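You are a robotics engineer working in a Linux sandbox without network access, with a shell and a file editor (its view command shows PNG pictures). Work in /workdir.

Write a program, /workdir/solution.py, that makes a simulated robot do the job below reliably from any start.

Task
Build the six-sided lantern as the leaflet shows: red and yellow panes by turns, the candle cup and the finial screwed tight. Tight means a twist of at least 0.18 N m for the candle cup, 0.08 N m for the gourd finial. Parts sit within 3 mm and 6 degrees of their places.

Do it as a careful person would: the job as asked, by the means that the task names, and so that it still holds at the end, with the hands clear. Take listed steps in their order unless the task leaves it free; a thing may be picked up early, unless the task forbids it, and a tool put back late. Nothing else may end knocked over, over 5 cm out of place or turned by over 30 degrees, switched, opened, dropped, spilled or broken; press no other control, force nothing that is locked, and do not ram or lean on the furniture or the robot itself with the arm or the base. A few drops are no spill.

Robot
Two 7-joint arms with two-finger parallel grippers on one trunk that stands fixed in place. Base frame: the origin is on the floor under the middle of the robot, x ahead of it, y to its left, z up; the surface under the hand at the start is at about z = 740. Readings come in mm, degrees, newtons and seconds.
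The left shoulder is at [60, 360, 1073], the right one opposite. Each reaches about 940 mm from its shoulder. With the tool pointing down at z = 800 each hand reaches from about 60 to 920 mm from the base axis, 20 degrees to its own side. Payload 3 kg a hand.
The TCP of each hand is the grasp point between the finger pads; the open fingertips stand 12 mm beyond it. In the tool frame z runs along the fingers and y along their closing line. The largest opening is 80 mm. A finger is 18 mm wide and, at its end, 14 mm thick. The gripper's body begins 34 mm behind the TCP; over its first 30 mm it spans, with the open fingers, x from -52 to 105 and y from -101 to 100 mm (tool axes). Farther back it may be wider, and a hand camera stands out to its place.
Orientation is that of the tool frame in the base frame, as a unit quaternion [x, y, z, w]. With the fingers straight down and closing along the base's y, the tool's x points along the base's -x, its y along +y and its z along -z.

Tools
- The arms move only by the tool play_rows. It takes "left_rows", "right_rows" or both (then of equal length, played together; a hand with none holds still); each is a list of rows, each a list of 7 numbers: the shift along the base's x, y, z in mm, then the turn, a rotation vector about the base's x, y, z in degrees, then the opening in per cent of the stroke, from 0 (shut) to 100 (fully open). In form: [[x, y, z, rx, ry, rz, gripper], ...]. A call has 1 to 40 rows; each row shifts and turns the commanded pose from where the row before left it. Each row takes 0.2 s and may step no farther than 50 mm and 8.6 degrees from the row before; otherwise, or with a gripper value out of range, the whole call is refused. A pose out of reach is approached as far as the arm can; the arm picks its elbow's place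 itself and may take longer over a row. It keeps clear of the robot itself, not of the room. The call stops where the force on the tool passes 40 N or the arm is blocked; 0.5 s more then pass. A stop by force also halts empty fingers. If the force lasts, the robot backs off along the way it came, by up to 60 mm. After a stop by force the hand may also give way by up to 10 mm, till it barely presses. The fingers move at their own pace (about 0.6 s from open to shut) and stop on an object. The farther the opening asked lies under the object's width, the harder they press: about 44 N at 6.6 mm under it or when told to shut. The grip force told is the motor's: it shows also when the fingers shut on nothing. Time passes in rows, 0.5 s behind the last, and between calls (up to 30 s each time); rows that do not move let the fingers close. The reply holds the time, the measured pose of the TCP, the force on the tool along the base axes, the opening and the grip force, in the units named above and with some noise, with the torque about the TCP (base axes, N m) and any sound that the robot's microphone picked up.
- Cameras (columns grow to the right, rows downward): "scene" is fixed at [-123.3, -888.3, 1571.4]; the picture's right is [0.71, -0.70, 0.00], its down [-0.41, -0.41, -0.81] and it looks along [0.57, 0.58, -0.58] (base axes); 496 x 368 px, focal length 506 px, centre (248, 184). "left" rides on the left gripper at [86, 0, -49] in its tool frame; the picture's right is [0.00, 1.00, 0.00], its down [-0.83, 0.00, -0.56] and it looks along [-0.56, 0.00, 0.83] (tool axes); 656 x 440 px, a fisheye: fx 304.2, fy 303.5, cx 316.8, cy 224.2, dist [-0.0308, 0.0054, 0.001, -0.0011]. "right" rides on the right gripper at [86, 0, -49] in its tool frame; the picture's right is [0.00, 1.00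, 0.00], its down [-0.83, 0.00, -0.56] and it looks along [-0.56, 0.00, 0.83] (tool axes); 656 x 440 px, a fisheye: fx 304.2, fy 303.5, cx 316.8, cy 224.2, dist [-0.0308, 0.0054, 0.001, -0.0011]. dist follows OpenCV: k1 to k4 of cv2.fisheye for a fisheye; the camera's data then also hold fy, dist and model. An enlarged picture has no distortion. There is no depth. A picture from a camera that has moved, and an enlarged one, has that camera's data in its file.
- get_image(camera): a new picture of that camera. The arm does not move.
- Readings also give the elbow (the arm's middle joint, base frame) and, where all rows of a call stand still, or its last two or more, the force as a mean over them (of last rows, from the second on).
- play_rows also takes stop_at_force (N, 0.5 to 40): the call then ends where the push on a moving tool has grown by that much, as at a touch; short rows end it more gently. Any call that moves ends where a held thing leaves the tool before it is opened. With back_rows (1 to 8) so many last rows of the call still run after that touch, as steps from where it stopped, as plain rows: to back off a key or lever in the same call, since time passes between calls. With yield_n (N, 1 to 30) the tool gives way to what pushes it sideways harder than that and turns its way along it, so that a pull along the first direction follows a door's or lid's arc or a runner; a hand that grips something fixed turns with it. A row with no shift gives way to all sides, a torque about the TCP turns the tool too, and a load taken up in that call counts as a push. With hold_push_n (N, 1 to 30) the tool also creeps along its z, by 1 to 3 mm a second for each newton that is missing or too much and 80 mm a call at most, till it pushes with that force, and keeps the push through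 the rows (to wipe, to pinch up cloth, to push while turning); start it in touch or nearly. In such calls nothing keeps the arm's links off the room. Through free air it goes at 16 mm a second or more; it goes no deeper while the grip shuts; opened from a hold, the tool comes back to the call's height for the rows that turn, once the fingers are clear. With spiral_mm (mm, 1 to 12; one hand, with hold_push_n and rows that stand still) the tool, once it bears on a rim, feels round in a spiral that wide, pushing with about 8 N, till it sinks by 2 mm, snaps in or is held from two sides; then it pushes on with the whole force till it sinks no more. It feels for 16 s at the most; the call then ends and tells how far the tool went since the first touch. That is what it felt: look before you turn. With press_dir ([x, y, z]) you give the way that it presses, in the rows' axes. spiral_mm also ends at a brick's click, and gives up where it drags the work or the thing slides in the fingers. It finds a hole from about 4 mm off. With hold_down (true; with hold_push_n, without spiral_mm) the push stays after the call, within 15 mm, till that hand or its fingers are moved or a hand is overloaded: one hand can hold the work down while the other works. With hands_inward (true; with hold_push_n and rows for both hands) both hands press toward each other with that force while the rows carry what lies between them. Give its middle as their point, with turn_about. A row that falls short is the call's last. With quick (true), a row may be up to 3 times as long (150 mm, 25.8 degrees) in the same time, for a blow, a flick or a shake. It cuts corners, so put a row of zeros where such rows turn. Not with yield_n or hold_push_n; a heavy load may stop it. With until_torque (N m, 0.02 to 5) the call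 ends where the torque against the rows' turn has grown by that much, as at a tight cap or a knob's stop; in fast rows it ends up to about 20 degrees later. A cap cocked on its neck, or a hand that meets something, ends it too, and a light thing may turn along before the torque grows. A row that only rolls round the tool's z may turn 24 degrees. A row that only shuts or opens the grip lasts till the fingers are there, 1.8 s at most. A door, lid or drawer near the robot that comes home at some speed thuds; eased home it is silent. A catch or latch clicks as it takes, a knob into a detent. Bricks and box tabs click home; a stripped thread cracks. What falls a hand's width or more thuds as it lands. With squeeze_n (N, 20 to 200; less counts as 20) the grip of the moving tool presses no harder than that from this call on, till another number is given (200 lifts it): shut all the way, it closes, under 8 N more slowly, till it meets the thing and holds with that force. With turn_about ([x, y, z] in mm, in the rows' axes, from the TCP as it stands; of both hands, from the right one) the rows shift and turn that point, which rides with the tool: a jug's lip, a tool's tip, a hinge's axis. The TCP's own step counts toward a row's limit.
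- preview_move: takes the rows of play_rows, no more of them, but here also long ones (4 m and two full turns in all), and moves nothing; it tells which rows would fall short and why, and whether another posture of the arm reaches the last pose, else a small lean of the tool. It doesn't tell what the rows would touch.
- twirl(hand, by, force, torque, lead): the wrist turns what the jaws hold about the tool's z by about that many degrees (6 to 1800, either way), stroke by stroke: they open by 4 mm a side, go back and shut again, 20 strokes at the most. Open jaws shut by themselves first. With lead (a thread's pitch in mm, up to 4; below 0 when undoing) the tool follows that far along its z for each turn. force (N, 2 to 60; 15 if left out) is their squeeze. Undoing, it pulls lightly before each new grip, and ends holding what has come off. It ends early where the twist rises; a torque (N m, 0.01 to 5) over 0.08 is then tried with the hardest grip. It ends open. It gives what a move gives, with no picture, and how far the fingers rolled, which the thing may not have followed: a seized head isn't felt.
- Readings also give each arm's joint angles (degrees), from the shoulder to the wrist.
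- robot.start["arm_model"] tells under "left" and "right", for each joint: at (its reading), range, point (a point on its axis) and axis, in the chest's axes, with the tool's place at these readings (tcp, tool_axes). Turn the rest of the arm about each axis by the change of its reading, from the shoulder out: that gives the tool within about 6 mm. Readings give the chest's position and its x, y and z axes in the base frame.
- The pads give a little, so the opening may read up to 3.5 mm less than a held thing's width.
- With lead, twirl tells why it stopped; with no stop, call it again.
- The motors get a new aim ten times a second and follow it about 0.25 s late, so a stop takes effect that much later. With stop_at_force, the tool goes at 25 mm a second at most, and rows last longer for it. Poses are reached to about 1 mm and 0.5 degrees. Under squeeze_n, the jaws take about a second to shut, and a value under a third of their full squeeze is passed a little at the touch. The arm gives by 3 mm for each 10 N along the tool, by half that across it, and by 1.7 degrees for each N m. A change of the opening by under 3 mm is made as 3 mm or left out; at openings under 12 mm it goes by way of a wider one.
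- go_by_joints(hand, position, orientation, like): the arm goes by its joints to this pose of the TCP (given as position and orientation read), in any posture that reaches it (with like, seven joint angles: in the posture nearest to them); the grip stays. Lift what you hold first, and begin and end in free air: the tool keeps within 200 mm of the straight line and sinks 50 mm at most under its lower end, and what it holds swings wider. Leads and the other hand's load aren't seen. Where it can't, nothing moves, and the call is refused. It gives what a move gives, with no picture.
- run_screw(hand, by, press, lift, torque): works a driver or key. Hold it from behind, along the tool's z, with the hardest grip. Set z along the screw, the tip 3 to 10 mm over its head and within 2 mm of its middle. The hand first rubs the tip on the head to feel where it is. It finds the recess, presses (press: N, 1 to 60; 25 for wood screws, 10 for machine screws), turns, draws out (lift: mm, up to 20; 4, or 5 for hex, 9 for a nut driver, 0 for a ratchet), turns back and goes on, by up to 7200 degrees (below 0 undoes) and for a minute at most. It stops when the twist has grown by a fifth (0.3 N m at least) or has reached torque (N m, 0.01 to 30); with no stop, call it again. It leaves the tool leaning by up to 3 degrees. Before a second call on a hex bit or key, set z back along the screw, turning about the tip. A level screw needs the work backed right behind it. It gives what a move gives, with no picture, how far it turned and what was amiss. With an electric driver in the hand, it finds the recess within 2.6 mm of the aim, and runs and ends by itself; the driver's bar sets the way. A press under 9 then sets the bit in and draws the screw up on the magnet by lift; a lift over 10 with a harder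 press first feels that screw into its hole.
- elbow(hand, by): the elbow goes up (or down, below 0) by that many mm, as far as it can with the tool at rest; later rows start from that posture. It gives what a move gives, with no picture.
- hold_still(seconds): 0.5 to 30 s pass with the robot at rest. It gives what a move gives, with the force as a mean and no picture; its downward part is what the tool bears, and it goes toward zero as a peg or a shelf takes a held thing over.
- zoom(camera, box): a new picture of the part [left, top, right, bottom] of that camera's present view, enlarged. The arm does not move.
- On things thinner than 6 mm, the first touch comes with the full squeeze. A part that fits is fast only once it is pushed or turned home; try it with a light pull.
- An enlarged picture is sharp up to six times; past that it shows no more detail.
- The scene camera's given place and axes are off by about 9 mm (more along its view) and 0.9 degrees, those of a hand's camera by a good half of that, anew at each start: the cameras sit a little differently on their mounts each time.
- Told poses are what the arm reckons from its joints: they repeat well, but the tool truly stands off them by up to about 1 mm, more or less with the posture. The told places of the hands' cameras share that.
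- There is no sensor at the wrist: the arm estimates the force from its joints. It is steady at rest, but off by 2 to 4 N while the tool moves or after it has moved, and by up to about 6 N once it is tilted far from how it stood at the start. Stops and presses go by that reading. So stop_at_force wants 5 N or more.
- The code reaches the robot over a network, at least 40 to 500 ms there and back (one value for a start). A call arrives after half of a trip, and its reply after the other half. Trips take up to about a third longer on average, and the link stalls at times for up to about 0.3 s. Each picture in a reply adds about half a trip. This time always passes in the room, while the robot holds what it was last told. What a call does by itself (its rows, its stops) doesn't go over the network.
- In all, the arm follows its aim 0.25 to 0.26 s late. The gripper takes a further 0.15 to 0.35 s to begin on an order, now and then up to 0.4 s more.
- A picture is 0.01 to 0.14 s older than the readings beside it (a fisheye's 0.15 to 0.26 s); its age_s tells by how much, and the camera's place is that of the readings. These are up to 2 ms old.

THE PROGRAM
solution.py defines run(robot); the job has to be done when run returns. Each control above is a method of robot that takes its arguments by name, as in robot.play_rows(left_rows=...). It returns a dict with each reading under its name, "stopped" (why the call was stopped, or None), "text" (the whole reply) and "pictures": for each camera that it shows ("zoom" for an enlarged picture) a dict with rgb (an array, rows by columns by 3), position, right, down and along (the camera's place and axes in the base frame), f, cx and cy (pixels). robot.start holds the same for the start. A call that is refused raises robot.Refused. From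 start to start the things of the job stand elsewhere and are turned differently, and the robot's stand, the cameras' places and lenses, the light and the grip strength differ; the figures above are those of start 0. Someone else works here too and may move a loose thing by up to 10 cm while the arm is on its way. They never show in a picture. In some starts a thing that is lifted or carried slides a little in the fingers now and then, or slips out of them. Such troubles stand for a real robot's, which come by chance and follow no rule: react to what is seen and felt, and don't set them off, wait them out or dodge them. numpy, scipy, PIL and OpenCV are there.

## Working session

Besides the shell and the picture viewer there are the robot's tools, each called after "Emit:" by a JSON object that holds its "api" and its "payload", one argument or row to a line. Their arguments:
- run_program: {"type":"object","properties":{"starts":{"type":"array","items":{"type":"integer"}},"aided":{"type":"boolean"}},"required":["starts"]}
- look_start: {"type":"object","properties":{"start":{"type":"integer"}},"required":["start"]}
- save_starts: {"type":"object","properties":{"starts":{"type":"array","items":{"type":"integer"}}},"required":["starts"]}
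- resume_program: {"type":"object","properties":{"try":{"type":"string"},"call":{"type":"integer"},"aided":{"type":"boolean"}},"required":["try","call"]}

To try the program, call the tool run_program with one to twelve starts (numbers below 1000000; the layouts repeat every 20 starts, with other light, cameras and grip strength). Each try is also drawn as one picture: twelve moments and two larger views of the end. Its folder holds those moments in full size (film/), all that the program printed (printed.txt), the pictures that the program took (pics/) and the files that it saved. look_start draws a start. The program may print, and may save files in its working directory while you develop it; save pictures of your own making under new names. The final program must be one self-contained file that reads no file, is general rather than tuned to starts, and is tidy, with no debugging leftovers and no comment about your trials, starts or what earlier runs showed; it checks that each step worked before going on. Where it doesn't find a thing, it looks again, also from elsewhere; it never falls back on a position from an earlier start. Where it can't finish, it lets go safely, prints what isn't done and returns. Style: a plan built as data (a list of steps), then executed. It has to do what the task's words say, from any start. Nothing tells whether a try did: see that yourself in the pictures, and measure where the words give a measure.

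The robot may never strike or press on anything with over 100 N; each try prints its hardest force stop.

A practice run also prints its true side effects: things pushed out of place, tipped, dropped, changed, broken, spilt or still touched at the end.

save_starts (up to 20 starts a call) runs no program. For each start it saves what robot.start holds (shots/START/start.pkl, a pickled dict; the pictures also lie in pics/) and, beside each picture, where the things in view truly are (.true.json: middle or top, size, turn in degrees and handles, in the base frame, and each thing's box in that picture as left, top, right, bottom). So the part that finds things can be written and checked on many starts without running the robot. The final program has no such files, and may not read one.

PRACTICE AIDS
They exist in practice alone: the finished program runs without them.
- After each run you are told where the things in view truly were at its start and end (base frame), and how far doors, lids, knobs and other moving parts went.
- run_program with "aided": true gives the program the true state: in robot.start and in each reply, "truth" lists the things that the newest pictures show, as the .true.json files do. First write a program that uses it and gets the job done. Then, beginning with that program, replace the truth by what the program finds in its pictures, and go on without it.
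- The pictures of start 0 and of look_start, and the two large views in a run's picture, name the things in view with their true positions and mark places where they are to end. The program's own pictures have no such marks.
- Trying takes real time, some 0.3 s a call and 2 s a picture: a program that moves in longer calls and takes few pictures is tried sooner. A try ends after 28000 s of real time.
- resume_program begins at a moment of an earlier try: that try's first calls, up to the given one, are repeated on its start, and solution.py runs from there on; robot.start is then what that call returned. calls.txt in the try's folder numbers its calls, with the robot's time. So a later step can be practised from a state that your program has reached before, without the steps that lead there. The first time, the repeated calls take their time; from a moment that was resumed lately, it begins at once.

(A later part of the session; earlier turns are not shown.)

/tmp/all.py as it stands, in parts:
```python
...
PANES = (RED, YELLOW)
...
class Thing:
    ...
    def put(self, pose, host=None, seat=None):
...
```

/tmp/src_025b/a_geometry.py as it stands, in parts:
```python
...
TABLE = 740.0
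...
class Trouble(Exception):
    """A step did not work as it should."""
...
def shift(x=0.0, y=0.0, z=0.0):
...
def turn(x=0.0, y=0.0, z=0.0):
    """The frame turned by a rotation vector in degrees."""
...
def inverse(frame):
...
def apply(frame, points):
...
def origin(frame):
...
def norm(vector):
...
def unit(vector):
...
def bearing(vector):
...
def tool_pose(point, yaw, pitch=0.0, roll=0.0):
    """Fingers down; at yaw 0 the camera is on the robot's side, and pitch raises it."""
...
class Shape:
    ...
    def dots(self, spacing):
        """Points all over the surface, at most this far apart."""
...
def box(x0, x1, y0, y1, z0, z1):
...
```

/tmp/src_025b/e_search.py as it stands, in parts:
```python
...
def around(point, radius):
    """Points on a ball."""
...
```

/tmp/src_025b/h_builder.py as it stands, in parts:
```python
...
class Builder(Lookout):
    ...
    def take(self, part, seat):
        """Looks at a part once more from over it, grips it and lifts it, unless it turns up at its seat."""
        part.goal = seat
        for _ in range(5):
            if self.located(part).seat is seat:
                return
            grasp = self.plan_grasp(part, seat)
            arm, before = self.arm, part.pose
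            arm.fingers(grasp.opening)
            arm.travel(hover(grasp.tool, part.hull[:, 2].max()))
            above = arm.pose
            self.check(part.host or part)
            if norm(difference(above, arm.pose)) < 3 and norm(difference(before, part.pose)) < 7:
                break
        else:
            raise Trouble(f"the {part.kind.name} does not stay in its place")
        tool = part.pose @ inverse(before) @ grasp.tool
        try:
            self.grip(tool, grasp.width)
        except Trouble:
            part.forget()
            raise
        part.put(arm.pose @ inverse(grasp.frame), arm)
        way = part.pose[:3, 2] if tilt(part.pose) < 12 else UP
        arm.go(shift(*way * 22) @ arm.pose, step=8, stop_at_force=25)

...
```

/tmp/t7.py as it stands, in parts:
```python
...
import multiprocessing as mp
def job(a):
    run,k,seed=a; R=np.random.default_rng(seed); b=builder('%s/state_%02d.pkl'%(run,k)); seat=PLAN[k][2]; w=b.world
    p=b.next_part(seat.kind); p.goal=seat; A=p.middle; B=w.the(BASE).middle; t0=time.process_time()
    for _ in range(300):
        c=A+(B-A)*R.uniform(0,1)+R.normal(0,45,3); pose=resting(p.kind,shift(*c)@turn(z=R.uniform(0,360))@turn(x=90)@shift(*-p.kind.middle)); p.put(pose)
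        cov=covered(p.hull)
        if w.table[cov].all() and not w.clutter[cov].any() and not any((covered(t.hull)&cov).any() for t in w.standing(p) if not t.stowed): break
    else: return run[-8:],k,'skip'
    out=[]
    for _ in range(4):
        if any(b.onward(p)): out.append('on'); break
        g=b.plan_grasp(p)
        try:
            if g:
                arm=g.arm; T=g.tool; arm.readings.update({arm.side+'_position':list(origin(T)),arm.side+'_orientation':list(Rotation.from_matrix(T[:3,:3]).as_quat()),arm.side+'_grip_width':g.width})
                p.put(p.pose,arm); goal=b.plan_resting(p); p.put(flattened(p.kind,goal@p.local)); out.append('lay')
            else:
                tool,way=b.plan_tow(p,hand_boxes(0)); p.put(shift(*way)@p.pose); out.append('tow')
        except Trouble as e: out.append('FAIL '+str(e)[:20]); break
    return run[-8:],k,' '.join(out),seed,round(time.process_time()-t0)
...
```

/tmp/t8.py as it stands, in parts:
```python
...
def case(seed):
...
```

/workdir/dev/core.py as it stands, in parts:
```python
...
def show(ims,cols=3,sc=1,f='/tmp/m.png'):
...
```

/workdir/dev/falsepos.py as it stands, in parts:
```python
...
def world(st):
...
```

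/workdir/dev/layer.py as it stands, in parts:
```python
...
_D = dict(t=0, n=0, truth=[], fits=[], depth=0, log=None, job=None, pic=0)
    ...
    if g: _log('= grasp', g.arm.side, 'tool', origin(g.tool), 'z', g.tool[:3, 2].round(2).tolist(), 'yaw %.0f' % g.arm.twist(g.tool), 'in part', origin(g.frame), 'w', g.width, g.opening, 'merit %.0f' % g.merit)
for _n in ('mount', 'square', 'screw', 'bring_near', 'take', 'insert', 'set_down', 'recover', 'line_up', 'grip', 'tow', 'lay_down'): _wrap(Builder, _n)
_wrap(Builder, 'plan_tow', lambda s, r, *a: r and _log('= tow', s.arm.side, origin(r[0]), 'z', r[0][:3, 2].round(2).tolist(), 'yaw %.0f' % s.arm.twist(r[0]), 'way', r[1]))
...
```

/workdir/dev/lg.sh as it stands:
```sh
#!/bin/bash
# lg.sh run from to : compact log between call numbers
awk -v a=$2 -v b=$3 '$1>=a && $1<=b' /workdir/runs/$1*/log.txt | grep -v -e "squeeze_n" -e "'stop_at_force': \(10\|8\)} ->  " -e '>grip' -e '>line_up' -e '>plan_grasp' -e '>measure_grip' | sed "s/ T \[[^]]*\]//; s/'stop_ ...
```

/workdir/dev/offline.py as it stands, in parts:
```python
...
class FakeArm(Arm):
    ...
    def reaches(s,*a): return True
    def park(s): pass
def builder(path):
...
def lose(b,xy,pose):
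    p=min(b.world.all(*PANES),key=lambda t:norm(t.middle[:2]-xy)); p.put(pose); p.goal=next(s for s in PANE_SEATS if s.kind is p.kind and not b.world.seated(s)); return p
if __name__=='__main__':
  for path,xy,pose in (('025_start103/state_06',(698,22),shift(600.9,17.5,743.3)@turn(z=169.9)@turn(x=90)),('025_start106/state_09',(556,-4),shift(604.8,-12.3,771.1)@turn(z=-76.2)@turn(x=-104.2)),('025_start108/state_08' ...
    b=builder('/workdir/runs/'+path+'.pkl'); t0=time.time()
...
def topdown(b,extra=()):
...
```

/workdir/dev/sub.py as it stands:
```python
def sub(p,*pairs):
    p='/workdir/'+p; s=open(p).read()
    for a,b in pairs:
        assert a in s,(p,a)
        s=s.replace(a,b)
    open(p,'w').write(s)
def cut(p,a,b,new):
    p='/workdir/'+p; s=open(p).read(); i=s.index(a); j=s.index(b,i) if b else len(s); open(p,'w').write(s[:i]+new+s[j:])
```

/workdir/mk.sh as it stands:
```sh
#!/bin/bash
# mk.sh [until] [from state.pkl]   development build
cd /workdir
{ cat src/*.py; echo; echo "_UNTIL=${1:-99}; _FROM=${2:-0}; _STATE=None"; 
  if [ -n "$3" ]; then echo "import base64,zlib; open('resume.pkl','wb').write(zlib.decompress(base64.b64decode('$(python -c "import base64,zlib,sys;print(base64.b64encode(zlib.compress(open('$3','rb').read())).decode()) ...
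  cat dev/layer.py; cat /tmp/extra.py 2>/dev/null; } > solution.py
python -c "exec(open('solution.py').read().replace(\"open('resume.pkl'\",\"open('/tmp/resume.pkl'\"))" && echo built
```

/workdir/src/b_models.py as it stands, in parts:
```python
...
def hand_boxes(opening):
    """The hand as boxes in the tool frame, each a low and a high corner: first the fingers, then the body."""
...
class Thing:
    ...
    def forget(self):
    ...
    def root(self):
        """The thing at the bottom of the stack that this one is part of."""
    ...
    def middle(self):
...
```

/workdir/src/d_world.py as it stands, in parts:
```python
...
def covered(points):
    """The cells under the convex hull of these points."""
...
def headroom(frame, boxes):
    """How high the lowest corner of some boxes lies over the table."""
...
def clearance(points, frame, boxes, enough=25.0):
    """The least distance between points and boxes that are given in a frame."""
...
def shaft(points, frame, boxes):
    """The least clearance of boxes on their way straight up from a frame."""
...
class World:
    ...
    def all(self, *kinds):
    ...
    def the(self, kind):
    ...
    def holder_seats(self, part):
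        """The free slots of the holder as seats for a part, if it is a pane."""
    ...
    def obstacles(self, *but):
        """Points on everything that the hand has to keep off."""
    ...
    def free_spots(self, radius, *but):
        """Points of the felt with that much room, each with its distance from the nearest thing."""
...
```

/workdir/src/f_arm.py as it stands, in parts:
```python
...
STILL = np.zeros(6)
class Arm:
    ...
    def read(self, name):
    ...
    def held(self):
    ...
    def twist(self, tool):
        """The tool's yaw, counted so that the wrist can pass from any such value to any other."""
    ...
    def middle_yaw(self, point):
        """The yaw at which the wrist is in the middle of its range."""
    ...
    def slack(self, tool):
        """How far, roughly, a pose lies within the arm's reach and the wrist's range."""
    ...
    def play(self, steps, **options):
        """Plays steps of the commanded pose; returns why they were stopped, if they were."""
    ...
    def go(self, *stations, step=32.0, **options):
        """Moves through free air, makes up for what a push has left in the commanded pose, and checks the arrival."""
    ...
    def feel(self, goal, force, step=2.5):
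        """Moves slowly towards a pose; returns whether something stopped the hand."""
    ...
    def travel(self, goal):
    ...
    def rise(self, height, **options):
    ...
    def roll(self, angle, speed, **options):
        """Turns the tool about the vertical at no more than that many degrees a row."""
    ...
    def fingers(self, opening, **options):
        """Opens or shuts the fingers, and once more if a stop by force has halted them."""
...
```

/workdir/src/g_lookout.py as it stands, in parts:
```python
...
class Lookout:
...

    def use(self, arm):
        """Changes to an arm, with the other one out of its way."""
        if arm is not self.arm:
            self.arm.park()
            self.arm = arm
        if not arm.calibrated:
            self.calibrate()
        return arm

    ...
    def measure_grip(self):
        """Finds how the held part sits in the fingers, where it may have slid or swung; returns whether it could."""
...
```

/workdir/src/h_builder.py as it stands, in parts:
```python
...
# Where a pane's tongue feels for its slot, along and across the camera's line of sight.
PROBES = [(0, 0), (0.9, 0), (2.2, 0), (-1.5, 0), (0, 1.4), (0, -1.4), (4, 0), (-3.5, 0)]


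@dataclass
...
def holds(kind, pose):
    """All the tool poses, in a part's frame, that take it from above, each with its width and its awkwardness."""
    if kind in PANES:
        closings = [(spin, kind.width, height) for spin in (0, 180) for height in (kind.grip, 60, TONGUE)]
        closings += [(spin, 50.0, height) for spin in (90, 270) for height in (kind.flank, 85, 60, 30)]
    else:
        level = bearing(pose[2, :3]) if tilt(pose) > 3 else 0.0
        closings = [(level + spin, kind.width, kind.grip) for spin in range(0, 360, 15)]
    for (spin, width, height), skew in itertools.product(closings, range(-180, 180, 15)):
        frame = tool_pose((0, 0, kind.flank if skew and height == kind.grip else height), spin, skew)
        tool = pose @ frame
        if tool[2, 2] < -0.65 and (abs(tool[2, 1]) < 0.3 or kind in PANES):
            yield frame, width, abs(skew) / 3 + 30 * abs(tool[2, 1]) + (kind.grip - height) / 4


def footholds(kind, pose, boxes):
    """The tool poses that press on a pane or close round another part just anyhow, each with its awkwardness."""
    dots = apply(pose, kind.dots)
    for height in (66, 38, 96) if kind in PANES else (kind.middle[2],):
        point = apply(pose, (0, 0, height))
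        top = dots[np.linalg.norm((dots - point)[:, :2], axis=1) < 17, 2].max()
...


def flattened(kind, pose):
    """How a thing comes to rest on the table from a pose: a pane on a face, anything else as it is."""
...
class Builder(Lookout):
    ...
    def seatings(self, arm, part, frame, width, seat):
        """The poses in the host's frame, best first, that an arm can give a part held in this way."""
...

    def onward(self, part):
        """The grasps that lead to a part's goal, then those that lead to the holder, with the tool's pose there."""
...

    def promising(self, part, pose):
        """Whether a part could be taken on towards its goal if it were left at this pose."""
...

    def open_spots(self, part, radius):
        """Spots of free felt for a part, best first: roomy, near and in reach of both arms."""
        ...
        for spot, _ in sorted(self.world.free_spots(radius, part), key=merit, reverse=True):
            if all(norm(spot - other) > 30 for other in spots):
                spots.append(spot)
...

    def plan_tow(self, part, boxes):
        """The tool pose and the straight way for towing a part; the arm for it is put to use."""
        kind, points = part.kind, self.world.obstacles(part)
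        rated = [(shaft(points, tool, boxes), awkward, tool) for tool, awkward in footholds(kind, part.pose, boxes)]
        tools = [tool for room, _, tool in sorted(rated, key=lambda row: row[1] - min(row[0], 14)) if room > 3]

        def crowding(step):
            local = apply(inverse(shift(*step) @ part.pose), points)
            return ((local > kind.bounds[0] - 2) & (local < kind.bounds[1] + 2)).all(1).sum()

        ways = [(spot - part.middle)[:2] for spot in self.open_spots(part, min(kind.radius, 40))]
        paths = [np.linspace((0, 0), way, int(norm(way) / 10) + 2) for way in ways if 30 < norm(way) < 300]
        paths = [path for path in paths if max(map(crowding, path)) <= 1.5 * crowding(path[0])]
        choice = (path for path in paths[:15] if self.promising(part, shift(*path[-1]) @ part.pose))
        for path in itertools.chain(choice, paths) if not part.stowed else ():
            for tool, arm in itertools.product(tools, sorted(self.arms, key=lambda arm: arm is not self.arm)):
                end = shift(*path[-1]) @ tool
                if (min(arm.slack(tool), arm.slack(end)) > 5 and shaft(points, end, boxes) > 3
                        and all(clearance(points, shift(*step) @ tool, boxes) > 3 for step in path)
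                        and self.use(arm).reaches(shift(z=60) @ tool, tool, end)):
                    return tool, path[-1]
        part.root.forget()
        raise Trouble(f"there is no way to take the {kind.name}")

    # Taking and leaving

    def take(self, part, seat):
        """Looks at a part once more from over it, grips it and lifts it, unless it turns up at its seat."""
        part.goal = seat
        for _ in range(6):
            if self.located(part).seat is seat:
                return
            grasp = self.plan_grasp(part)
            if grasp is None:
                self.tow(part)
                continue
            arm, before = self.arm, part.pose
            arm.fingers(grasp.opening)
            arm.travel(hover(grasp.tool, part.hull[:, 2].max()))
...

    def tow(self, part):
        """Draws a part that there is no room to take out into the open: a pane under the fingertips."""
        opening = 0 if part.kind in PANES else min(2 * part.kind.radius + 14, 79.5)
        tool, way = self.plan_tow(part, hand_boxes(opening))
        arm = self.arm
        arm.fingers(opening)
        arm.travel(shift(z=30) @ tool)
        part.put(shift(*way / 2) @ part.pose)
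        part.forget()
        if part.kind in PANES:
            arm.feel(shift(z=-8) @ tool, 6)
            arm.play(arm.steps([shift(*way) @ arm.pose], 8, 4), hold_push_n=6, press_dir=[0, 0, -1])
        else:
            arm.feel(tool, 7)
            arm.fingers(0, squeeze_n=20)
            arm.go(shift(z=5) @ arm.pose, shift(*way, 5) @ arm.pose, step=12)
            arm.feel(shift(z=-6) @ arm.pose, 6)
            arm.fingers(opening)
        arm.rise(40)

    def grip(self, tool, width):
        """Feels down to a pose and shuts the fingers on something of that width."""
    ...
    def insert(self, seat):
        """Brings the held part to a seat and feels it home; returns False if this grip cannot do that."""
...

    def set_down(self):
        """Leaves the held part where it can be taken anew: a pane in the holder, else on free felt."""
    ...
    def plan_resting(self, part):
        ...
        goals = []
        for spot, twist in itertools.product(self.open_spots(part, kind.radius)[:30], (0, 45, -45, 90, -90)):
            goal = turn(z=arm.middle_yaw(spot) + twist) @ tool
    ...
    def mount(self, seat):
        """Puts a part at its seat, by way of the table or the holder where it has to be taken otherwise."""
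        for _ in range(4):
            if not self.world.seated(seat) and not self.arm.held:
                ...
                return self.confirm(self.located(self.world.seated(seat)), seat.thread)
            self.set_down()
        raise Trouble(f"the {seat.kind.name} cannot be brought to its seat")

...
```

View /tmp/m.png

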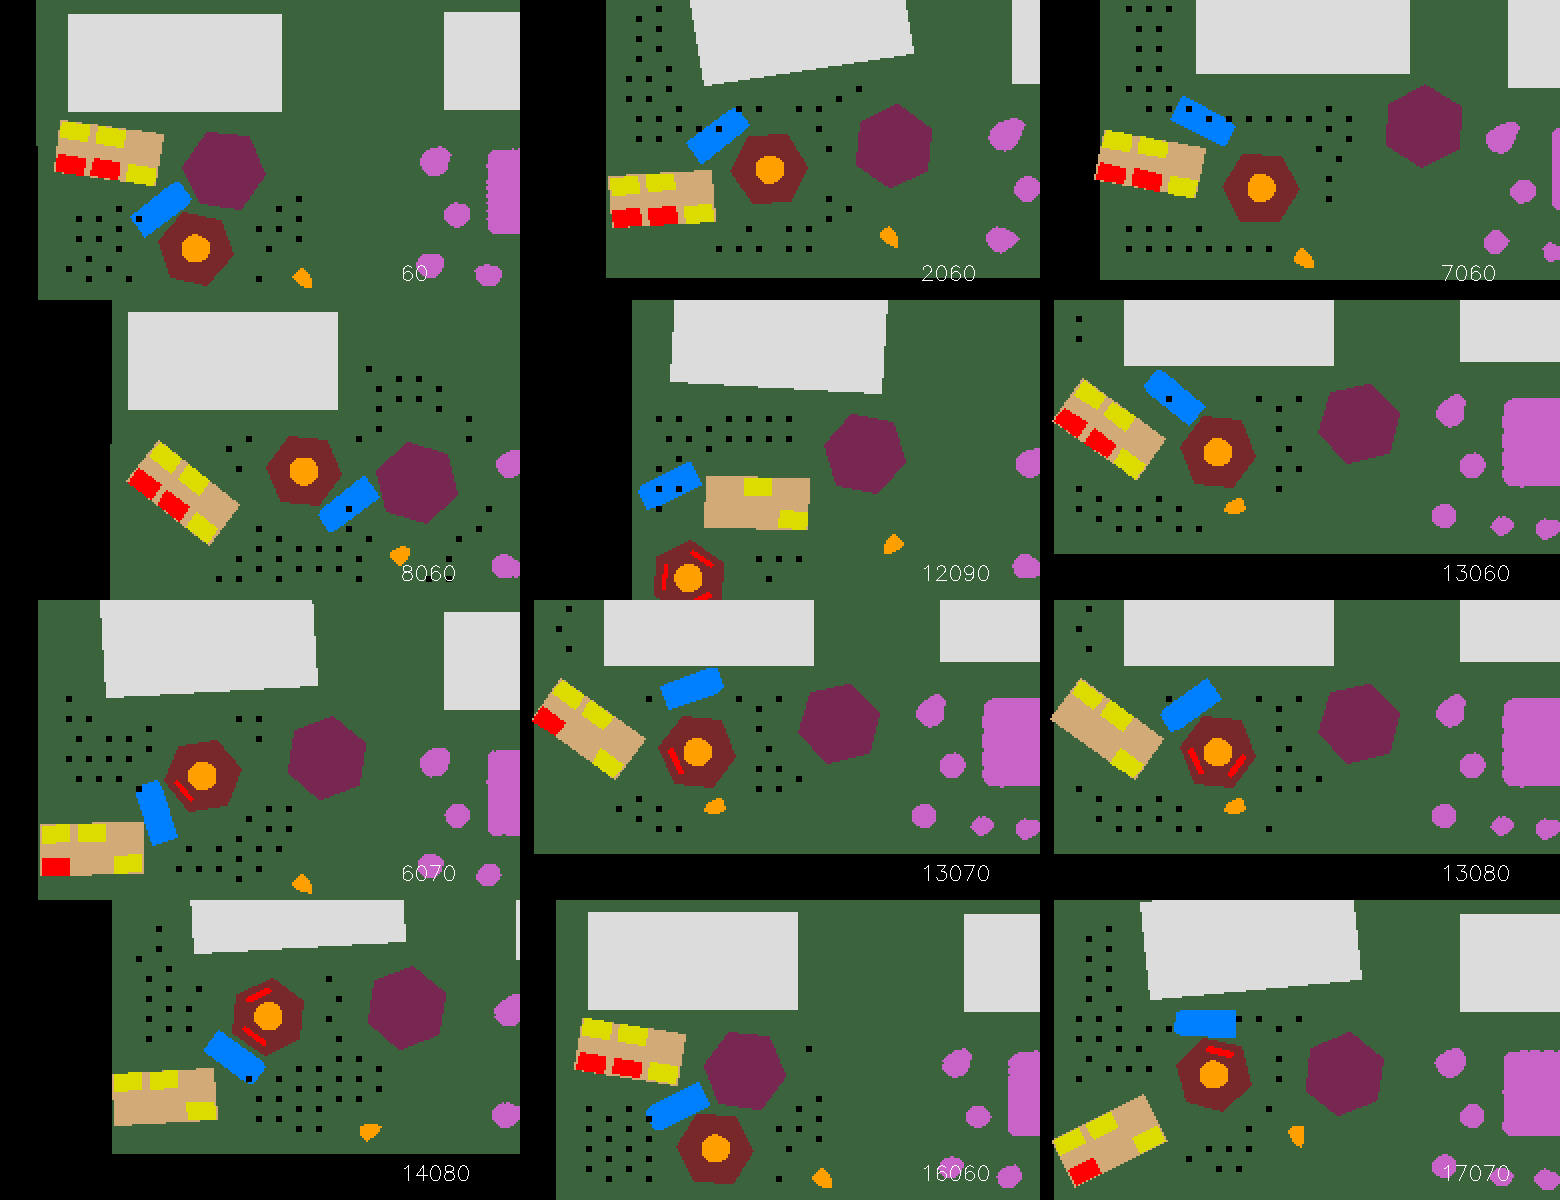

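```bash
cd /workdir && python - <<'E'
import sys,re; sys.path.insert(0,'dev')
from sub import sub,cut
cut('src/h_builder.py','    def onward(self, part):','    def promising(','''    def meeting(self, giver, part, frame, width):
        """Where a pane held by its edges can pass to the other hand: both tools' poses and the new grasp, or None."""
        taker = self.partner(giver)
        top = tool_pose(MEETING_POINT, 0, 0, -40 * taker.sign)
        hand = np.vstack([box(*corners.T.ravel()).dots(12) for corners in hand_boxes(30)])
        for spin in (0, 180) if part.kind in PANES and width > 10 else ():
            grasp = tool_pose((0, 0, part.kind.grip), spin)
            tool = top @ inverse(grasp) @ frame
            if (tool[2, 2] < -0.4 and giver.slack(tool) > 0 and clearance(apply(top, hand), tool, hand_boxes(64)) > 20
                    and any(self.seatings(taker, part, grasp, part.kind.width, seat)
                            for seat in [part.goal, *self.world.holder_seats(part)])):
                return tool, top, grasp
        return None

    def onward(self, part):
        """The grasps that lead to a part's goal, to the other hand or to the holder, with the tool's pose there."""
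        def leading_to(seats):
            for grasp, seat in itertools.product(grasps, seats):
                for local in self.seatings(grasp.arm, part, grasp.frame, grasp.width, seat)[:1]:
                    yield grasp, self.world.the(seat.host).pose @ local @ grasp.frame

        grasps = self.grasps(part)
        yield from leading_to([part.goal])
        for grasp in grasps:
            if meeting := self.meeting(grasp.arm, part, grasp.frame, grasp.width):
                yield grasp, meeting[0]
        yield from leading_to([] if part.stowed else self.world.holder_seats(part))

''')
cut('src/h_builder.py','    def open_spots(self, part, radius):','    # Taking and leaving','''    def plan_tow(self, part, boxes):
        """The tool pose and the straight way for towing a part; the arm for it is put to use."""
        kind, points = part.kind, self.world.obstacles(part)
        rated = [(shaft(points, tool, boxes), awkward, tool) for tool, awkward in footholds(kind, part.pose, boxes)]
        tools = [tool for room, _, tool in sorted(rated, key=lambda row: row[1] - min(row[0], 14)) if room > 3]

        def crowding(step):
            local = apply(inverse(shift(*step) @ part.pose), points)
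            return ((local > kind.bounds[0] - [0, 3, 0]) & (local < kind.bounds[1] + [0, 3, 0])).all(1).sum()

        ways = [(spot - part.middle)[:2] for spot in self.open_spots(part, 20, 15)]
        paths = [np.linspace((0, 0), way, int(norm(way) / 10) + 2) for way in ways if 30 < norm(way) < 300]
        paths = [path for path in paths if max(map(crowding, path)) <= 1.5 * crowding(path[0])]
        choice = (path for path in paths[:60:2] if self.promising(part, shift(*path[-1]) @ part.pose))
        for path in itertools.chain(choice, paths) if not part.stowed else ():
            for tool, arm in itertools.product(tools, (self.arm, self.partner(self.arm))):
                end = shift(*path[-1]) @ tool
                if (min(arm.slack(tool), arm.slack(end)) > 5 and shaft(points, end, boxes) > 3
                        and all(clearance(points, shift(*step) @ tool, boxes) > 3 for step in path)
                        and self.use(arm).reaches(shift(z=60) @ tool, tool, end)):
                    return tool, path[-1]
        part.root.forget()
        raise Trouble(f"there is no way to take the {kind.name}")

    def open_spots(self, part, radius, spacing):
        """Spots of free felt for a part, best first: roomy, near and in reach of both arms."""
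        def merit(pair):
            spot, room = pair
            reach = [min(arm.slack(tool_pose(spot, arm.middle_yaw(spot))), 80) for arm in self.arms]
            return min(room, 130) + sum(reach) / 3 - norm(spot - part.middle) / 8

        spots = []
        for spot, _ in sorted(self.world.free_spots(radius, part), key=merit, reverse=True):
            if all(norm(spot - other) > spacing for other in spots):
                spots.append(spot)
        return spots

''')
sub('src/h_builder.py',('self.open_spots(part, kind.radius)[:30]','self.open_spots(part, kind.radius, 30)[:30]'),
('''(4, 0), (-3.5, 0)]
''','''(4, 0), (-3.5, 0)]
MEETING_POINT = (470, 0, 1020)
'''),
('''    def set_down(self):''','''    def hand_over(self):
        """Passes a pane that is held by its edges to the other hand, which takes its top; returns whether it could."""
        giver, taker, part = self.arm, self.partner(self.arm), self.arm.held
        meeting = self.meeting(giver, part, inverse(part.local), giver.opening)
        if meeting is None:
            return False
        if not taker.calibrated:
            self.use(taker)
        tool, _, grasp = meeting
        self.use(giver).travel(tool)
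        self.measure_grip()
        top, self.arm = part.pose @ grasp, taker
        try:
            taker.fingers(part.kind.width + 26)
            taker.travel(top @ shift(z=-60))
            self.grip(top, part.kind.width)
        except Trouble:
            taker.fingers(part.kind.width + 26)
            taker.go(taker.pose @ shift(z=-50))
            self.use(giver)
            raise
        part.put(taker.pose @ inverse(grasp), taker)
        giver.fingers(giver.opening + 14)
        giver.go(giver.pose @ shift(z=-60))
        giver.park()
        return True

    def set_down(self):'''),
('''        """Puts a part at its seat, by way of the table or the holder where it has to be taken otherwise."""
        for _ in range(4):''','''        """Puts a part at its seat; a grip that will not do is changed by the other hand, the holder or the table."""
        for _ in range(6):'''),
('''            self.set_down()
        raise Trouble(f"the {seat.kind.name} cannot''','''            if not self.hand_over():
                self.set_down()
        raise Trouble(f"the {seat.kind.name} cannot'''),
('''for height in (kind.flank, 85, 60, 30)]''','''for height in (kind.flank, 85, 60, 45, 30)]'''))
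sub('src/g_lookout.py',('''    def use(self, arm):''','''    def partner(self, arm):
        return self.arms[arm is self.arms[0]]

    def use(self, arm):'''))
sub('dev/layer.py',("'tow', 'lay_down')","'tow', 'lay_down', 'hand_over')"))
E
cat > /tmp/t9.py <<'E'
exec(open('/workdir/dev/offline.py').read().replace("if __name__=='__main__':","if 0:"))
b=builder('/workdir/runs/025_start103/state_06.pkl'); p=lose(b,(698,22),shift(560,-130,743.3)@turn(z=169.9)@turn(x=90))
t0=time.time()
for g in b.grasps(p):
    m=b.meeting(g.arm,p,g.frame,g.width)
    if m: print(g.arm.side,origin(g.frame),g.frame[:3,2].round(2),g.frame[:3,0].round(2),'%.0f'%g.merit,origin(m[0]).round(),m[0][:3,2].round(2),g.arm.twist(m[0]).__round__(),m[1][:3,2].round(2))
print(time.time()-t0)
E
python /tmp/t9.py
```

```text
right [ 0.   9.4 30. ] [-0. -1.  0.] [ 0. -0. -1.] -21 [470. -60. 963.] [ 0.    0.77 -0.64] 90 [ 0.   -0.64 -0.77]
right [ 0.   11.32 45.  ] [-0.   -0.97  0.26] [-0.   -0.26 -0.97] -22 [470. -52. 976.] [ 0.    0.91 -0.42] 90 [ 0.   -0.64 -0.77]
right [ 0.   11.32 85.  ] [-0.   -0.97  0.26] [-0.   -0.26 -0.97] -23 [ 470.  -26. 1007.] [ 0.    0.91 -0.42] 90 [ 0.   -0.64 -0.77]
right [ 0.   11.32 60.  ] [-0.   -0.97  0.26] [-0.   -0.26 -0.97] -25 [470. -42. 987.] [ 0.    0.91 -0.42] 90 [ 0.   -0.64 -0.77]
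right [ 0.   11.32 30.  ] [-0.   -0.97  0.26] [-0.   -0.26 -0.97] -26 [470. -61. 964.] [ 0.    0.91 -0.42] 90 [ 0.   -0.64 -0.77]
0.9489672183990479
```

```bash
cd /workdir && cat > /tmp/extra.py <<'E'
def _hook(b):
    p=min(b.world.all(*PANES),key=lambda t:norm(t.middle[:2]-(698,22))); p.put(shift(600.9,17.5,743.3)@turn(z=169.9)@turn(x=90)); _D['n']=315
E
./mk.sh 6 6 runs/025_start103/state_06.pkl
```

```text
built
```

Emit:
{"api": "resume_program", "payload": {
  "try": "025_start103",
  "call": 315,
  "aided": true
}}

```text
start 103: the program ran to its end; ended at 788 s after 104 calls; force stops 0; side effects: none; picture: runs/026_start103/film.png
truly, at the start (base frame, mm): lantern base middle [481.0, 17.0, 763.0], turned 180.0 degrees; drip pan middle [521.0, -210.0, 746.0], turned -68.0 degrees; battery candle middle [582.0, -477.0, 775.0], turned -151.0 degrees; red lantern pane middle [708.0, 94.0, 806.0], turned -91.0 degrees; yellow lantern pane middle [774.0, 93.0, 806.0], turned -91.0 degrees; red lantern pane middle [707.0, 22.0, 806.0], turned -91.0 degrees; yellow lantern pane middle [773.0, 21.0, 806.0], turned -91.0 degrees; red lantern pane middle [772.0, -51.0, 806.0], turned -91.0 degrees; yellow lantern pane middle [706.0, -50.0, 806.0], turned -91.0 degrees; lantern roof middle [694.0, -278.0, 772.0], turned 20.0 degrees; candle cup middle [524.0, -363.0, 757.0], turned -180.0 degrees; gourd finial middle [499.0, -301.0, 753.0], turned 178.0 degrees; steel infuser middle [603.0, -580.0, 759.0], turned -90.0 degrees; panel holder middle [734.0, 22.0, 750.0], turned -91.0 degrees; small pitcher middle [498.0, -610.0, 771.0], turned -110.0 degrees; leaflet middle [911.0, -192.0, 873.0], turned -88.0 degrees
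truly, at the end (base frame, mm): lantern base middle [458.0, 6.0, 763.0], turned 180.0 degrees; drip pan middle [458.0, 7.0, 778.0], turned -27.0 degrees; battery candle middle [458.0, 7.0, 827.0], turned -156.0 degrees; red lantern pane middle [708.0, 94.0, 806.0], turned -91.0 degrees; yellow lantern pane middle [774.0, 93.0, 806.0], turned -91.0 degrees; red lantern pane middle [458.0, -42.0, 818.0], turned 180.0 degrees; yellow lantern pane middle [773.0, 21.0, 806.0], turned -91.0 degrees; red lantern pane middle [772.0, -51.0, 806.0], turned -91.0 degrees; yellow lantern pane middle [706.0, -50.0, 806.0], turned -91.0 degrees; lantern roof middle [694.0, -278.0, 772.0], turned 20.0 degrees; candle cup middle [458.0, 6.0, 791.0], turned 164.0 degrees; gourd finial middle [499.0, -301.0, 753.0], turned 178.0 degrees; panel holder middle [734.0, 22.0, 750.0], turned -91.0 degrees; small pitcher middle [498.0, -610.0, 771.0], turned -110.0 degrees; steel infuser middle [603.0, -580.0, 759.0], turned -90.0 degrees; tasting cup middle [478.0, -720.0, 756.0], turned -90.0 degrees
stand red pane 1 in its slot: the red pane slipped out of the fingers
The lantern is built.
```

```bash
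cd /workdir && W=160 dev/lg.sh 026_start103 315 430 | head -90
```

```text
 315 0.0 >mount red pane
 315 0.0 >take red pane red pane
 315 0.0 >tow red pane
 315 0.0 >plan_tow red pane 
 316 0.0 = tow right [612.5 82.5 758.3] z [0.0, 0.0, -1.0] yaw 0 way [-31.3 43.9]
 319 563.5 play 17 {saf: 6} -> row 16 (right force changed by as much as wa [613. 82.6 757.6] yaw -0 F [-0.1, 1.1, 0.1] w 0.0
 320 565.9 play 8 {push: 6, 'press_dir': [0, 0, -1]} -> [580.8 126.9 757.4] yaw -0 F [1.8, -2.8, 6.1] w 0.0
 321 567.9 >search red pane
 327 581.1 >examine [612. 112. 744.] 
 331 588.4 recognise red pane False 0.97 [596.5 24.9 743.6] tilt 90.0 yaw 170.1
 331 588.4 fits ['0.81', '0.81', '0.97', '0.73', '0.82'] state [ 0.4 -0.2 0.6 0. 0. 0.9]
 331 588.4 = red pane [596.5 24.9 743.6] tilt 90.0 yaw 170.1 | err [-1.2 0.5 0.6] true [608.0, 83.0, 743.0] tilt 90 yaw 170.0
 331 588.4 >tow red pane
 331 588.4 >plan_tow red pane 
 332 588.4 = tow right [607.9 89.9 758.6] z [0.0, 0.0, -1.0] yaw 0 way [-26.8 36.5]
 335 608.2 play 16 {saf: 6} -> row 15 (right force changed by as much as wa [608.3 89.6 757.5] yaw -0 F [-1.6, -0.4, 0.6] w 0.0
 336 610.4 play 7 {push: 6, 'press_dir': [0, 0, -1]} -> [581. 125.9 757.6] yaw -0 F [1.4, -1.0, 6.9] w 0.0
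 337 612.5 >search red pane
 343 625.4 >examine [604. 120. 744.] 
 347 633.2 recognise red pane False 0.92 [590.9 33.1 743.8] tilt 90.0 yaw 170.2
 347 633.2 fits ['0.76', '0.76', '0.92', '0.92', '0.69', '0.76'] state [ 0.2 -2.7 0.8 0. 0. -0.8]
 347 633.2 = red pane [590.9 33.1 743.8] tilt 90.0 yaw 170.2 | err [-1. -0.3 0.8] true [602.0, 92.0, 743.0] tilt 90 yaw 170.0
 348 633.2 = grasp right tool [596. 62.6 754.6] z [0.04, 0.26, -0.97] yaw 80 in part [ 0. 10.8 30. ] w 50.0 74.0 merit -37
 350 640.0 >check red pane
 351 640.0 fits ['0.79'] state [0.4 1. 0.5 0. 0. 0. ]
 351 640.0 = red pane [591.3 34.1 743.5] tilt 90.0 yaw 170.3 | err [-0.6 0.7 0.5] true [602.0, 92.0, 743.0] tilt 90 yaw 170.0
 354 647.4 play 3 {saf: 7} -> [595.8 63.8 754.8] yaw 80 F [-1.4, -0.5, 0.4] w 73.6
 356 651.8 play 5 {saf: 25} -> [595.8 63.6 776.3] yaw 80 F [0.2, 0.8, -2.8] w 49.3
 356 651.8 >insert red pane
 356 651.8 >hand_over 
 357 653.9 play 34 {} -> row 7 (right held thing left the tool; the c [596.2 63. 981.6] yaw 80 F [-0.3, 1.0, 0.0] w 0.0 heard: thud
 357 653.9 !! hand_over the red pane slipped out of the fingers
 357 653.9 >recover 
 359 657.5 play 6 {saf: 20} -> [ 595.9 63.1 1006.5] yaw 80 F [-1.0, -0.1, -4.1] w 9.9
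 359 657.5 >mount red pane
 359 657.5 >take red pane red pane
 359 657.5 >search red pane
 365 672.0 >examine [604. 120. 744.] 
 369 679.5 recognise red pane False 0.97 [590.5 32.4 743.8] tilt 90.0 yaw 170.3
 369 679.5 fits ['0.67', '0.97', '0.81', '0.97', '0.97', '0.72', '0.81'] state [ 0.6 -0.1 0.8 0. 0. 0.4]
 369 679.5 = red pane [590.5 32.4 743.8] tilt 90.0 yaw 170.3 | err [-0.4 0.1 0.8] true [601.0, 91.0, 743.0] tilt 90 yaw 170.0
 370 679.5 = grasp right tool [595.6 62. 754.6] z [0.04, 0.26, -0.97] yaw 80 in part [ 0. 10.8 30. ] w 50.0 74.0 merit -37
 372 686.6 >check red pane
 373 686.6 fits ['0.79'] state [0.3 0.9 0.1 0. 0. 0.1]
 373 686.6 = red pane [590.9 33.4 743.1] tilt 90.0 yaw 170.3 | err [-0.1 1. 0.1] true [601.0, 91.0, 743.0] tilt 90 yaw 170.0
 376 694.1 play 4 {saf: 7} -> [595.7 63. 753.5] yaw 80 F [-1.4, 2.1, 1.5] w 73.6
 378 698.4 play 5 {saf: 25} -> [596. 62.8 775.2] yaw 80 F [-1.5, -0.6, -2.1] w 49.3
 378 698.4 >insert red pane
 378 698.4 >hand_over 
 379 706.0 >calibrate 
 386 722.9 fits ['0.77', '0.77', '0.77'] state [ 0.8 -0.8 0. 0. 0. -0.1 1.6 -1.8 7.8 0.3 -0.3 -0. ]
 389 737.0 fits ['0.67', '0.67', '0.67', '0.63', '0.43', '0.40'] state [-1.5 0.4 -0.8 0.3 0.1 0.1]
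 389 737.0 = in hand [-0.4 9.6 28.7] [-80.1 80.3 -61.2] pose [469.6 -72.9 935.6] tilt 40.4 yaw 179.9 | err [-1.3 0.7 1.9] true [471.0, -35.0, 979.0] tilt 40 yaw
 394 750.8 play 4 {saf: 7} -> [ 469.6 -0.3 1020.7] yaw -0 F [0.8, 2.6, 1.1] w 32.0
 398 761.9 >insert red pane
 401 765.6 fits ['0.67', '0.67', '0.67', '0.64', '0.67', '0.42'] state [-1.7 -0.2 -9.3 0. 0.3 -0.2]
 401 765.6 = in hand [ 1.4 -0.2 112.6] [ 0.5 -0. 179.8] pose [459.2 -73.1 785.8] tilt 0.3 yaw -179.5 | err [ 0.5 -0.1 0.3] true [459.0, -73.0, 845.0] tilt 0 yaw
 401 765.6 >check base
 402 765.6 fits ['0.81'] state [-0.3 0.1 0.9 0. 0. -0. ]
 402 765.6 = base [457.8 5.7 740.9] tilt 0.0 yaw -179.9 | err [-0.2 -0.3 0.9] true [458.0, 6.0, 763.0] tilt 0 yaw 180.0
 412 781.3 play 15 {saf: 7} -> row 12 (left force changed by as much as was [456.9 -42.4 871.1] yaw -0 F [-2.1, 2.2, -1.2] w 6.1
 414 784.6 >confirm red pane 
 416 787.6 fits ['0.85', '0.63'] state [ 1.2 0.6 1. 1.7 -1. -1. ]
 416 787.6 = red pane [457.7 -41.6 758.4] tilt 0.0 yaw -180.0 | err [-0.3 0.4 -0.1] true [458.0, -42.0, 818.0] tilt 0 yaw 180.0
 416 787.6 end cpu 26
```

```bash
cd /workdir && python - <<'E'
import sys,re; sys.path.insert(0,'dev')
from sub import sub,cut
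cut('src/h_builder.py','def footholds(kind, pose, boxes):','def flattened(','''def pushed(frame, half, finger, way):
    """The motions of a rectangle on the felt, one for each stride, while a finger pushes it along a way."""
    start, spread = frame, 0.8 * half @ half
    for travel in np.arange(2, 201, 2):
        point = apply(inverse(frame), finger + way * travel)[:2]
        depths = half - np.abs(point)
        if depths.min() > 0:
            inward, lever = -np.sign(point) * np.eye(2)[depths.argmin()], np.array([-point[1], point[0]])
            mobility = np.eye(2) + np.outer(lever, lever) / spread
            force = np.linalg.solve(mobility, way[:2] @ frame[:2, :2])
            force = inward + np.clip(force / max(force @ inward, 1e-3) * (inward == 0), -0.5, 0.5)
            force *= depths.min() / (inward @ mobility @ force)
            frame = frame @ shift(*force) @ turn(z=np.degrees(lever @ force / spread))
        if travel % STRIDE == 0:
            yield frame @ inverse(start)


def slides(kind, pose):
    """The straight strokes that push a pane or carry another part: start, direction and the motion at each stride."""
    dots = apply(pose, kind.dots)
    if kind not in PANES:
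        start = np.r_[apply(pose, kind.middle)[:2], max(dots[:, 2].min(), dots[:, 2].max() - 35)]
        for way in (turn(z=angle)[:3, 0] for angle in range(0, 360, 15)):
            yield start, way, (shift(*way * travel) for travel in range(STRIDE, 201, STRIDE))
        return
    centre, size, angle = cv2.minAreaRect(dots[:, :2].astype(np.float32))
    for side, share, slant in itertools.product(range(4), (0, -0.4, 0.4, -0.75, 0.75), (0, -25, 25)):
        frame, half = shift(*centre) @ turn(z=angle + 90 * side), np.roll(size, side) / 2
        start, way = apply(frame, (-half[0], share * half[1], 0)), (frame @ turn(z=slant))[:3, 0]
        gaps = np.linalg.norm((dots - start)[:, :2], axis=1)
        start[2] = dots[gaps < gaps.min() + 6, 2].min()
        yield start, way, pushed(frame, half, start, way)


def footholds(kind, start, way, boxes):
    """The tool poses at the start of a stroke, each after its awkwardness, the least awkward first."""
    rated = []
    for spin, pitch in itertools.product(range(0, 360, 30), (0, -22, 22, 40)):
        tool = tool_pose(start, bearing(way) + spin, pitch)
        if kind in PANES:
            tips = apply(tool, [(x, y, 12) for x in (-9, 9) for y in (-14, 14)])
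            tool = shift(*(start - 7 * way - tips[tips @ way > (tips @ way).max() - 2].mean(0))) @ tool
        tool = shift(z=start[2] + 2 - TABLE - headroom(tool, boxes[FINGERS])) @ tool
        if headroom(tool, boxes[BODY]) > 6:
            rated.append((abs(pitch) / 4 + 8 * (kind in PANES and spin % 90 > 0), tool))
    return sorted(rated, key=lambda pair: pair[0])


''')
cut('src/h_builder.py','    def plan_tow(self, part, boxes):','    def open_spots(','''    def plan_tow(self, part, boxes):
        """The tool pose and the stroke that best bring a part into the open; the arm for it is put to use."""
        kind, points = part.kind, self.world.obstacles(part)
        points, own = points[np.linalg.norm(points - part.middle, axis=1) < 450], apply(part.pose, kind.dots)

        def crowding(pose):
            local, margin = apply(inverse(pose), points), (1, 3, 1)
            inside = ((local > kind.bounds[0] - margin) & (local < kind.bounds[1] + margin)).all(1)
            return inside.sum() + (covered(apply(pose, kind.hull)) & ~self.world.table).sum() / 20

        def openness(pose):
            tool = tool_pose((*apply(pose, kind.middle)[:2], TABLE + 12), bearing(pose[:3, 2]))
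            reach = max(arm.slack(tool_pose(origin(tool), arm.middle_yaw(origin(tool)))) for arm in self.arms)
            return clearance(points, tool, np.array([[(0, -68, -275), (0, 68, -75)]]), 80) + min(reach - 30, 0)

        def able(tool, stroke):
            return [arm for arm in (self.arm, self.partner(self.arm))
                    if min(arm.slack(tool), arm.slack(shift(*stroke) @ tool)) > 5]

        options, limit = [], 1.5 * crowding(part.pose)
        for start, way, motions in () if part.stowed else slides(kind, part.pose):
            poses = list(itertools.takewhile(lambda pose: crowding(pose) <= limit, (m @ part.pose for m in motions)))
            reached = 1
            for awkward, tool in footholds(kind, start, way, boxes) if len(poses) > 1 else ():
                if reached < len(poses) and min(shaft(points, tool, boxes), shaft(own, tool, boxes)) > 2:
                    for index, pose in enumerate(poses):
                        stroke = way * STRIDE * (index + 1)
                        if not able(tool, stroke) or clearance(points, shift(*stroke) @ tool, boxes) < 2:
                            break
                        if index >= reached and shaft(points, shift(*stroke) @ tool, boxes) > 2:
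                            options.append((openness(pose) - awkward - index / 3, tool, stroke, pose))
                            reached = index + 1
        options.sort(key=lambda option: -option[0])
        choice = (option for option in options[:36:3] if self.promising(part, option[3]))
        for _, tool, stroke, _ in itertools.chain(choice, options):
            for arm in able(tool, stroke):
                if self.use(arm).reaches(shift(z=60) @ tool, tool, shift(*stroke) @ tool):
                    return tool, stroke
        part.root.forget()
        raise Trouble(f"there is no way to take the {kind.name}")

''')
cut('src/h_builder.py','    def tow(self, part):','    def grip(self','''    def tow(self, part):
        """Brings a part that there is no room to take into the open: a pane is pushed, another part loosely held."""
        opening = 0 if part.kind in PANES else min(2 * part.kind.radius + 14, 79.5)
        tool, stroke = self.plan_tow(part, hand_boxes(opening))
        arm = self.arm
        arm.fingers(opening)
        arm.travel(shift(z=25) @ tool)
        part.put(shift(*stroke * 0.8) @ part.pose)
        part.forget()
        if arm.feel(shift(z=-5) @ tool, 6, 2):
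            arm.play([np.r_[0, 0, 1.5, 0, 0, 0], STILL])
        if opening:
            arm.fingers(0, squeeze_n=20)
            arm.rise(5)
        arm.feel(shift(*stroke) @ arm.pose, 15, 5)
        if opening:
            arm.feel(shift(z=-6) @ arm.pose, 6)
            arm.fingers(opening)
        arm.go(shift(*unit(stroke) * -4 * (not opening), ) @ arm.pose, shift(z=40) @ arm.pose, step=12)

''')
sub('src/h_builder.py',('MEETING_POINT = (470, 0, 1020)\n','MEETING_POINT = (470, 0, 1020)\nSTRIDE = 10\n'),
('''        arm.go(shift(*unit(stroke) * -4 * (not opening), ) @ arm.pose, shift(z=40) @ arm.pose, step=12)
''','''        arm.rise(40)
'''),
('''    def open_spots(self, part, radius, spacing):''','''    def open_spots(self, part):'''),
('free_spots(radius, part), key=merit','free_spots(part.kind.radius, part), key=merit'),
('> spacing for other in spots','> 30 for other in spots'),
('self.open_spots(part, kind.radius, 30)[:30]','self.open_spots(part)[:30]'))
E
python - <<'E'
import re
s=open('/tmp/t7.py').read()
s=s.replace("tool,way=b.plan_tow(p,hand_boxes(0)); p.put(shift(*way)@p.pose); out.append('tow')","tool,way=b.plan_tow(p,hand_boxes(0)); p.put(flattened(p.kind,LAST[0])); out.append('tow')")
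s=s.replace("def job(a):","LAST=[0]\nexec(open('/workdir/src/h_builder.py').read().replace('for _, tool, stroke, _ in itertools','for _, tool, stroke, LAST[0] in itertools'))\ndef job(a):").replace("range(4):","range(5):")
open('/workdir/dev/mc.py','w').write(s)
E
cat > /tmp/t10.py <<'E'
exec(open('/tmp/t8.py').read().split("\nif __name__")[0])
LAST=[0]
exec(open('/workdir/src/h_builder.py').read().replace('for _, tool, stroke, _ in itertools','for _, tool, stroke, LAST[0] in itertools'))
ims=[]
def cases():
    for path,xy,pose in (('025_start103/state_06',(698,22),shift(600.9,17.5,743.3)@turn(z=169.9)@turn(x=90)),('025_start106/state_09',(556,-4),shift(604.8,-12.3,771.1)@turn(z=-76.2)@turn(x=-104.2)),('025_start108/state_08',(653,257),shift(632.3,157.5,785)@turn(z=80)@turn(y=90))):
        b=builder('/workdir/runs/'+path+'.pkl'); yield b,lose(b,xy,pose)
    for seed in (6070,13070,13080,14080,16060,17070): yield case(seed)
for b,p in cases():
    t0=time.time(); ex=[(p.hull,(255,128,0))]
    try:
        tool,way=b.plan_tow(p,hand_boxes(0)); ex+=[(apply(LAST[0],p.kind.hull),(255,255,0)),(np.vstack([around(origin(tool),3),around(origin(tool)+way,3)]),(0,0,0))]
        print(b.arm.side,origin(tool).round(),tool[:3,2].round(2),round(b.arm.twist(tool)),way.round(),'%.1f s'%(time.time()-t0),b.promising(p,LAST[0]))
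    except Trouble as e: print(e)
    ims.append(topdown(b,ex)[:300])
show(ims,3)
E
export OMP_NUM_THREADS=1; python /tmp/t10.py
```

```text
right [625. 155. 754.] [ 0. -0. -1.] -10 [ -35. -197.    0.] 6.2 s True
right [584.  -8. 781.] [ 0.  0. -1.] 79 [ 88. -17.   0.] 5.6 s True
left [652. 301. 776.] [ 0.29 -0.24 -0.93] -40 [ -3. -20.   0.] 8.3 s False
left [622. 126. 756.] [-0.28 -0.25 -0.93] -138 [-30. -27.   0.] 17.2 s False
right [816. -28. 756.] [ 0.35  0.13 -0.93] 20 [-7. 19.  0.] 6.8 s False
there is no way to take the red pane
left [ 615. -138.  757.] [ 0.38  0.52 -0.77] -126 [24. 32.  0.] 6.8 s True
right [515. 141. 754.] [ 0. -0. -1.] -38 [ 16. -12.   0.] 17.9 s False
left [733. 147. 754.] [ 0. -0. -1.] -1 [ -0. -20.   0.] 9.5 s False
```

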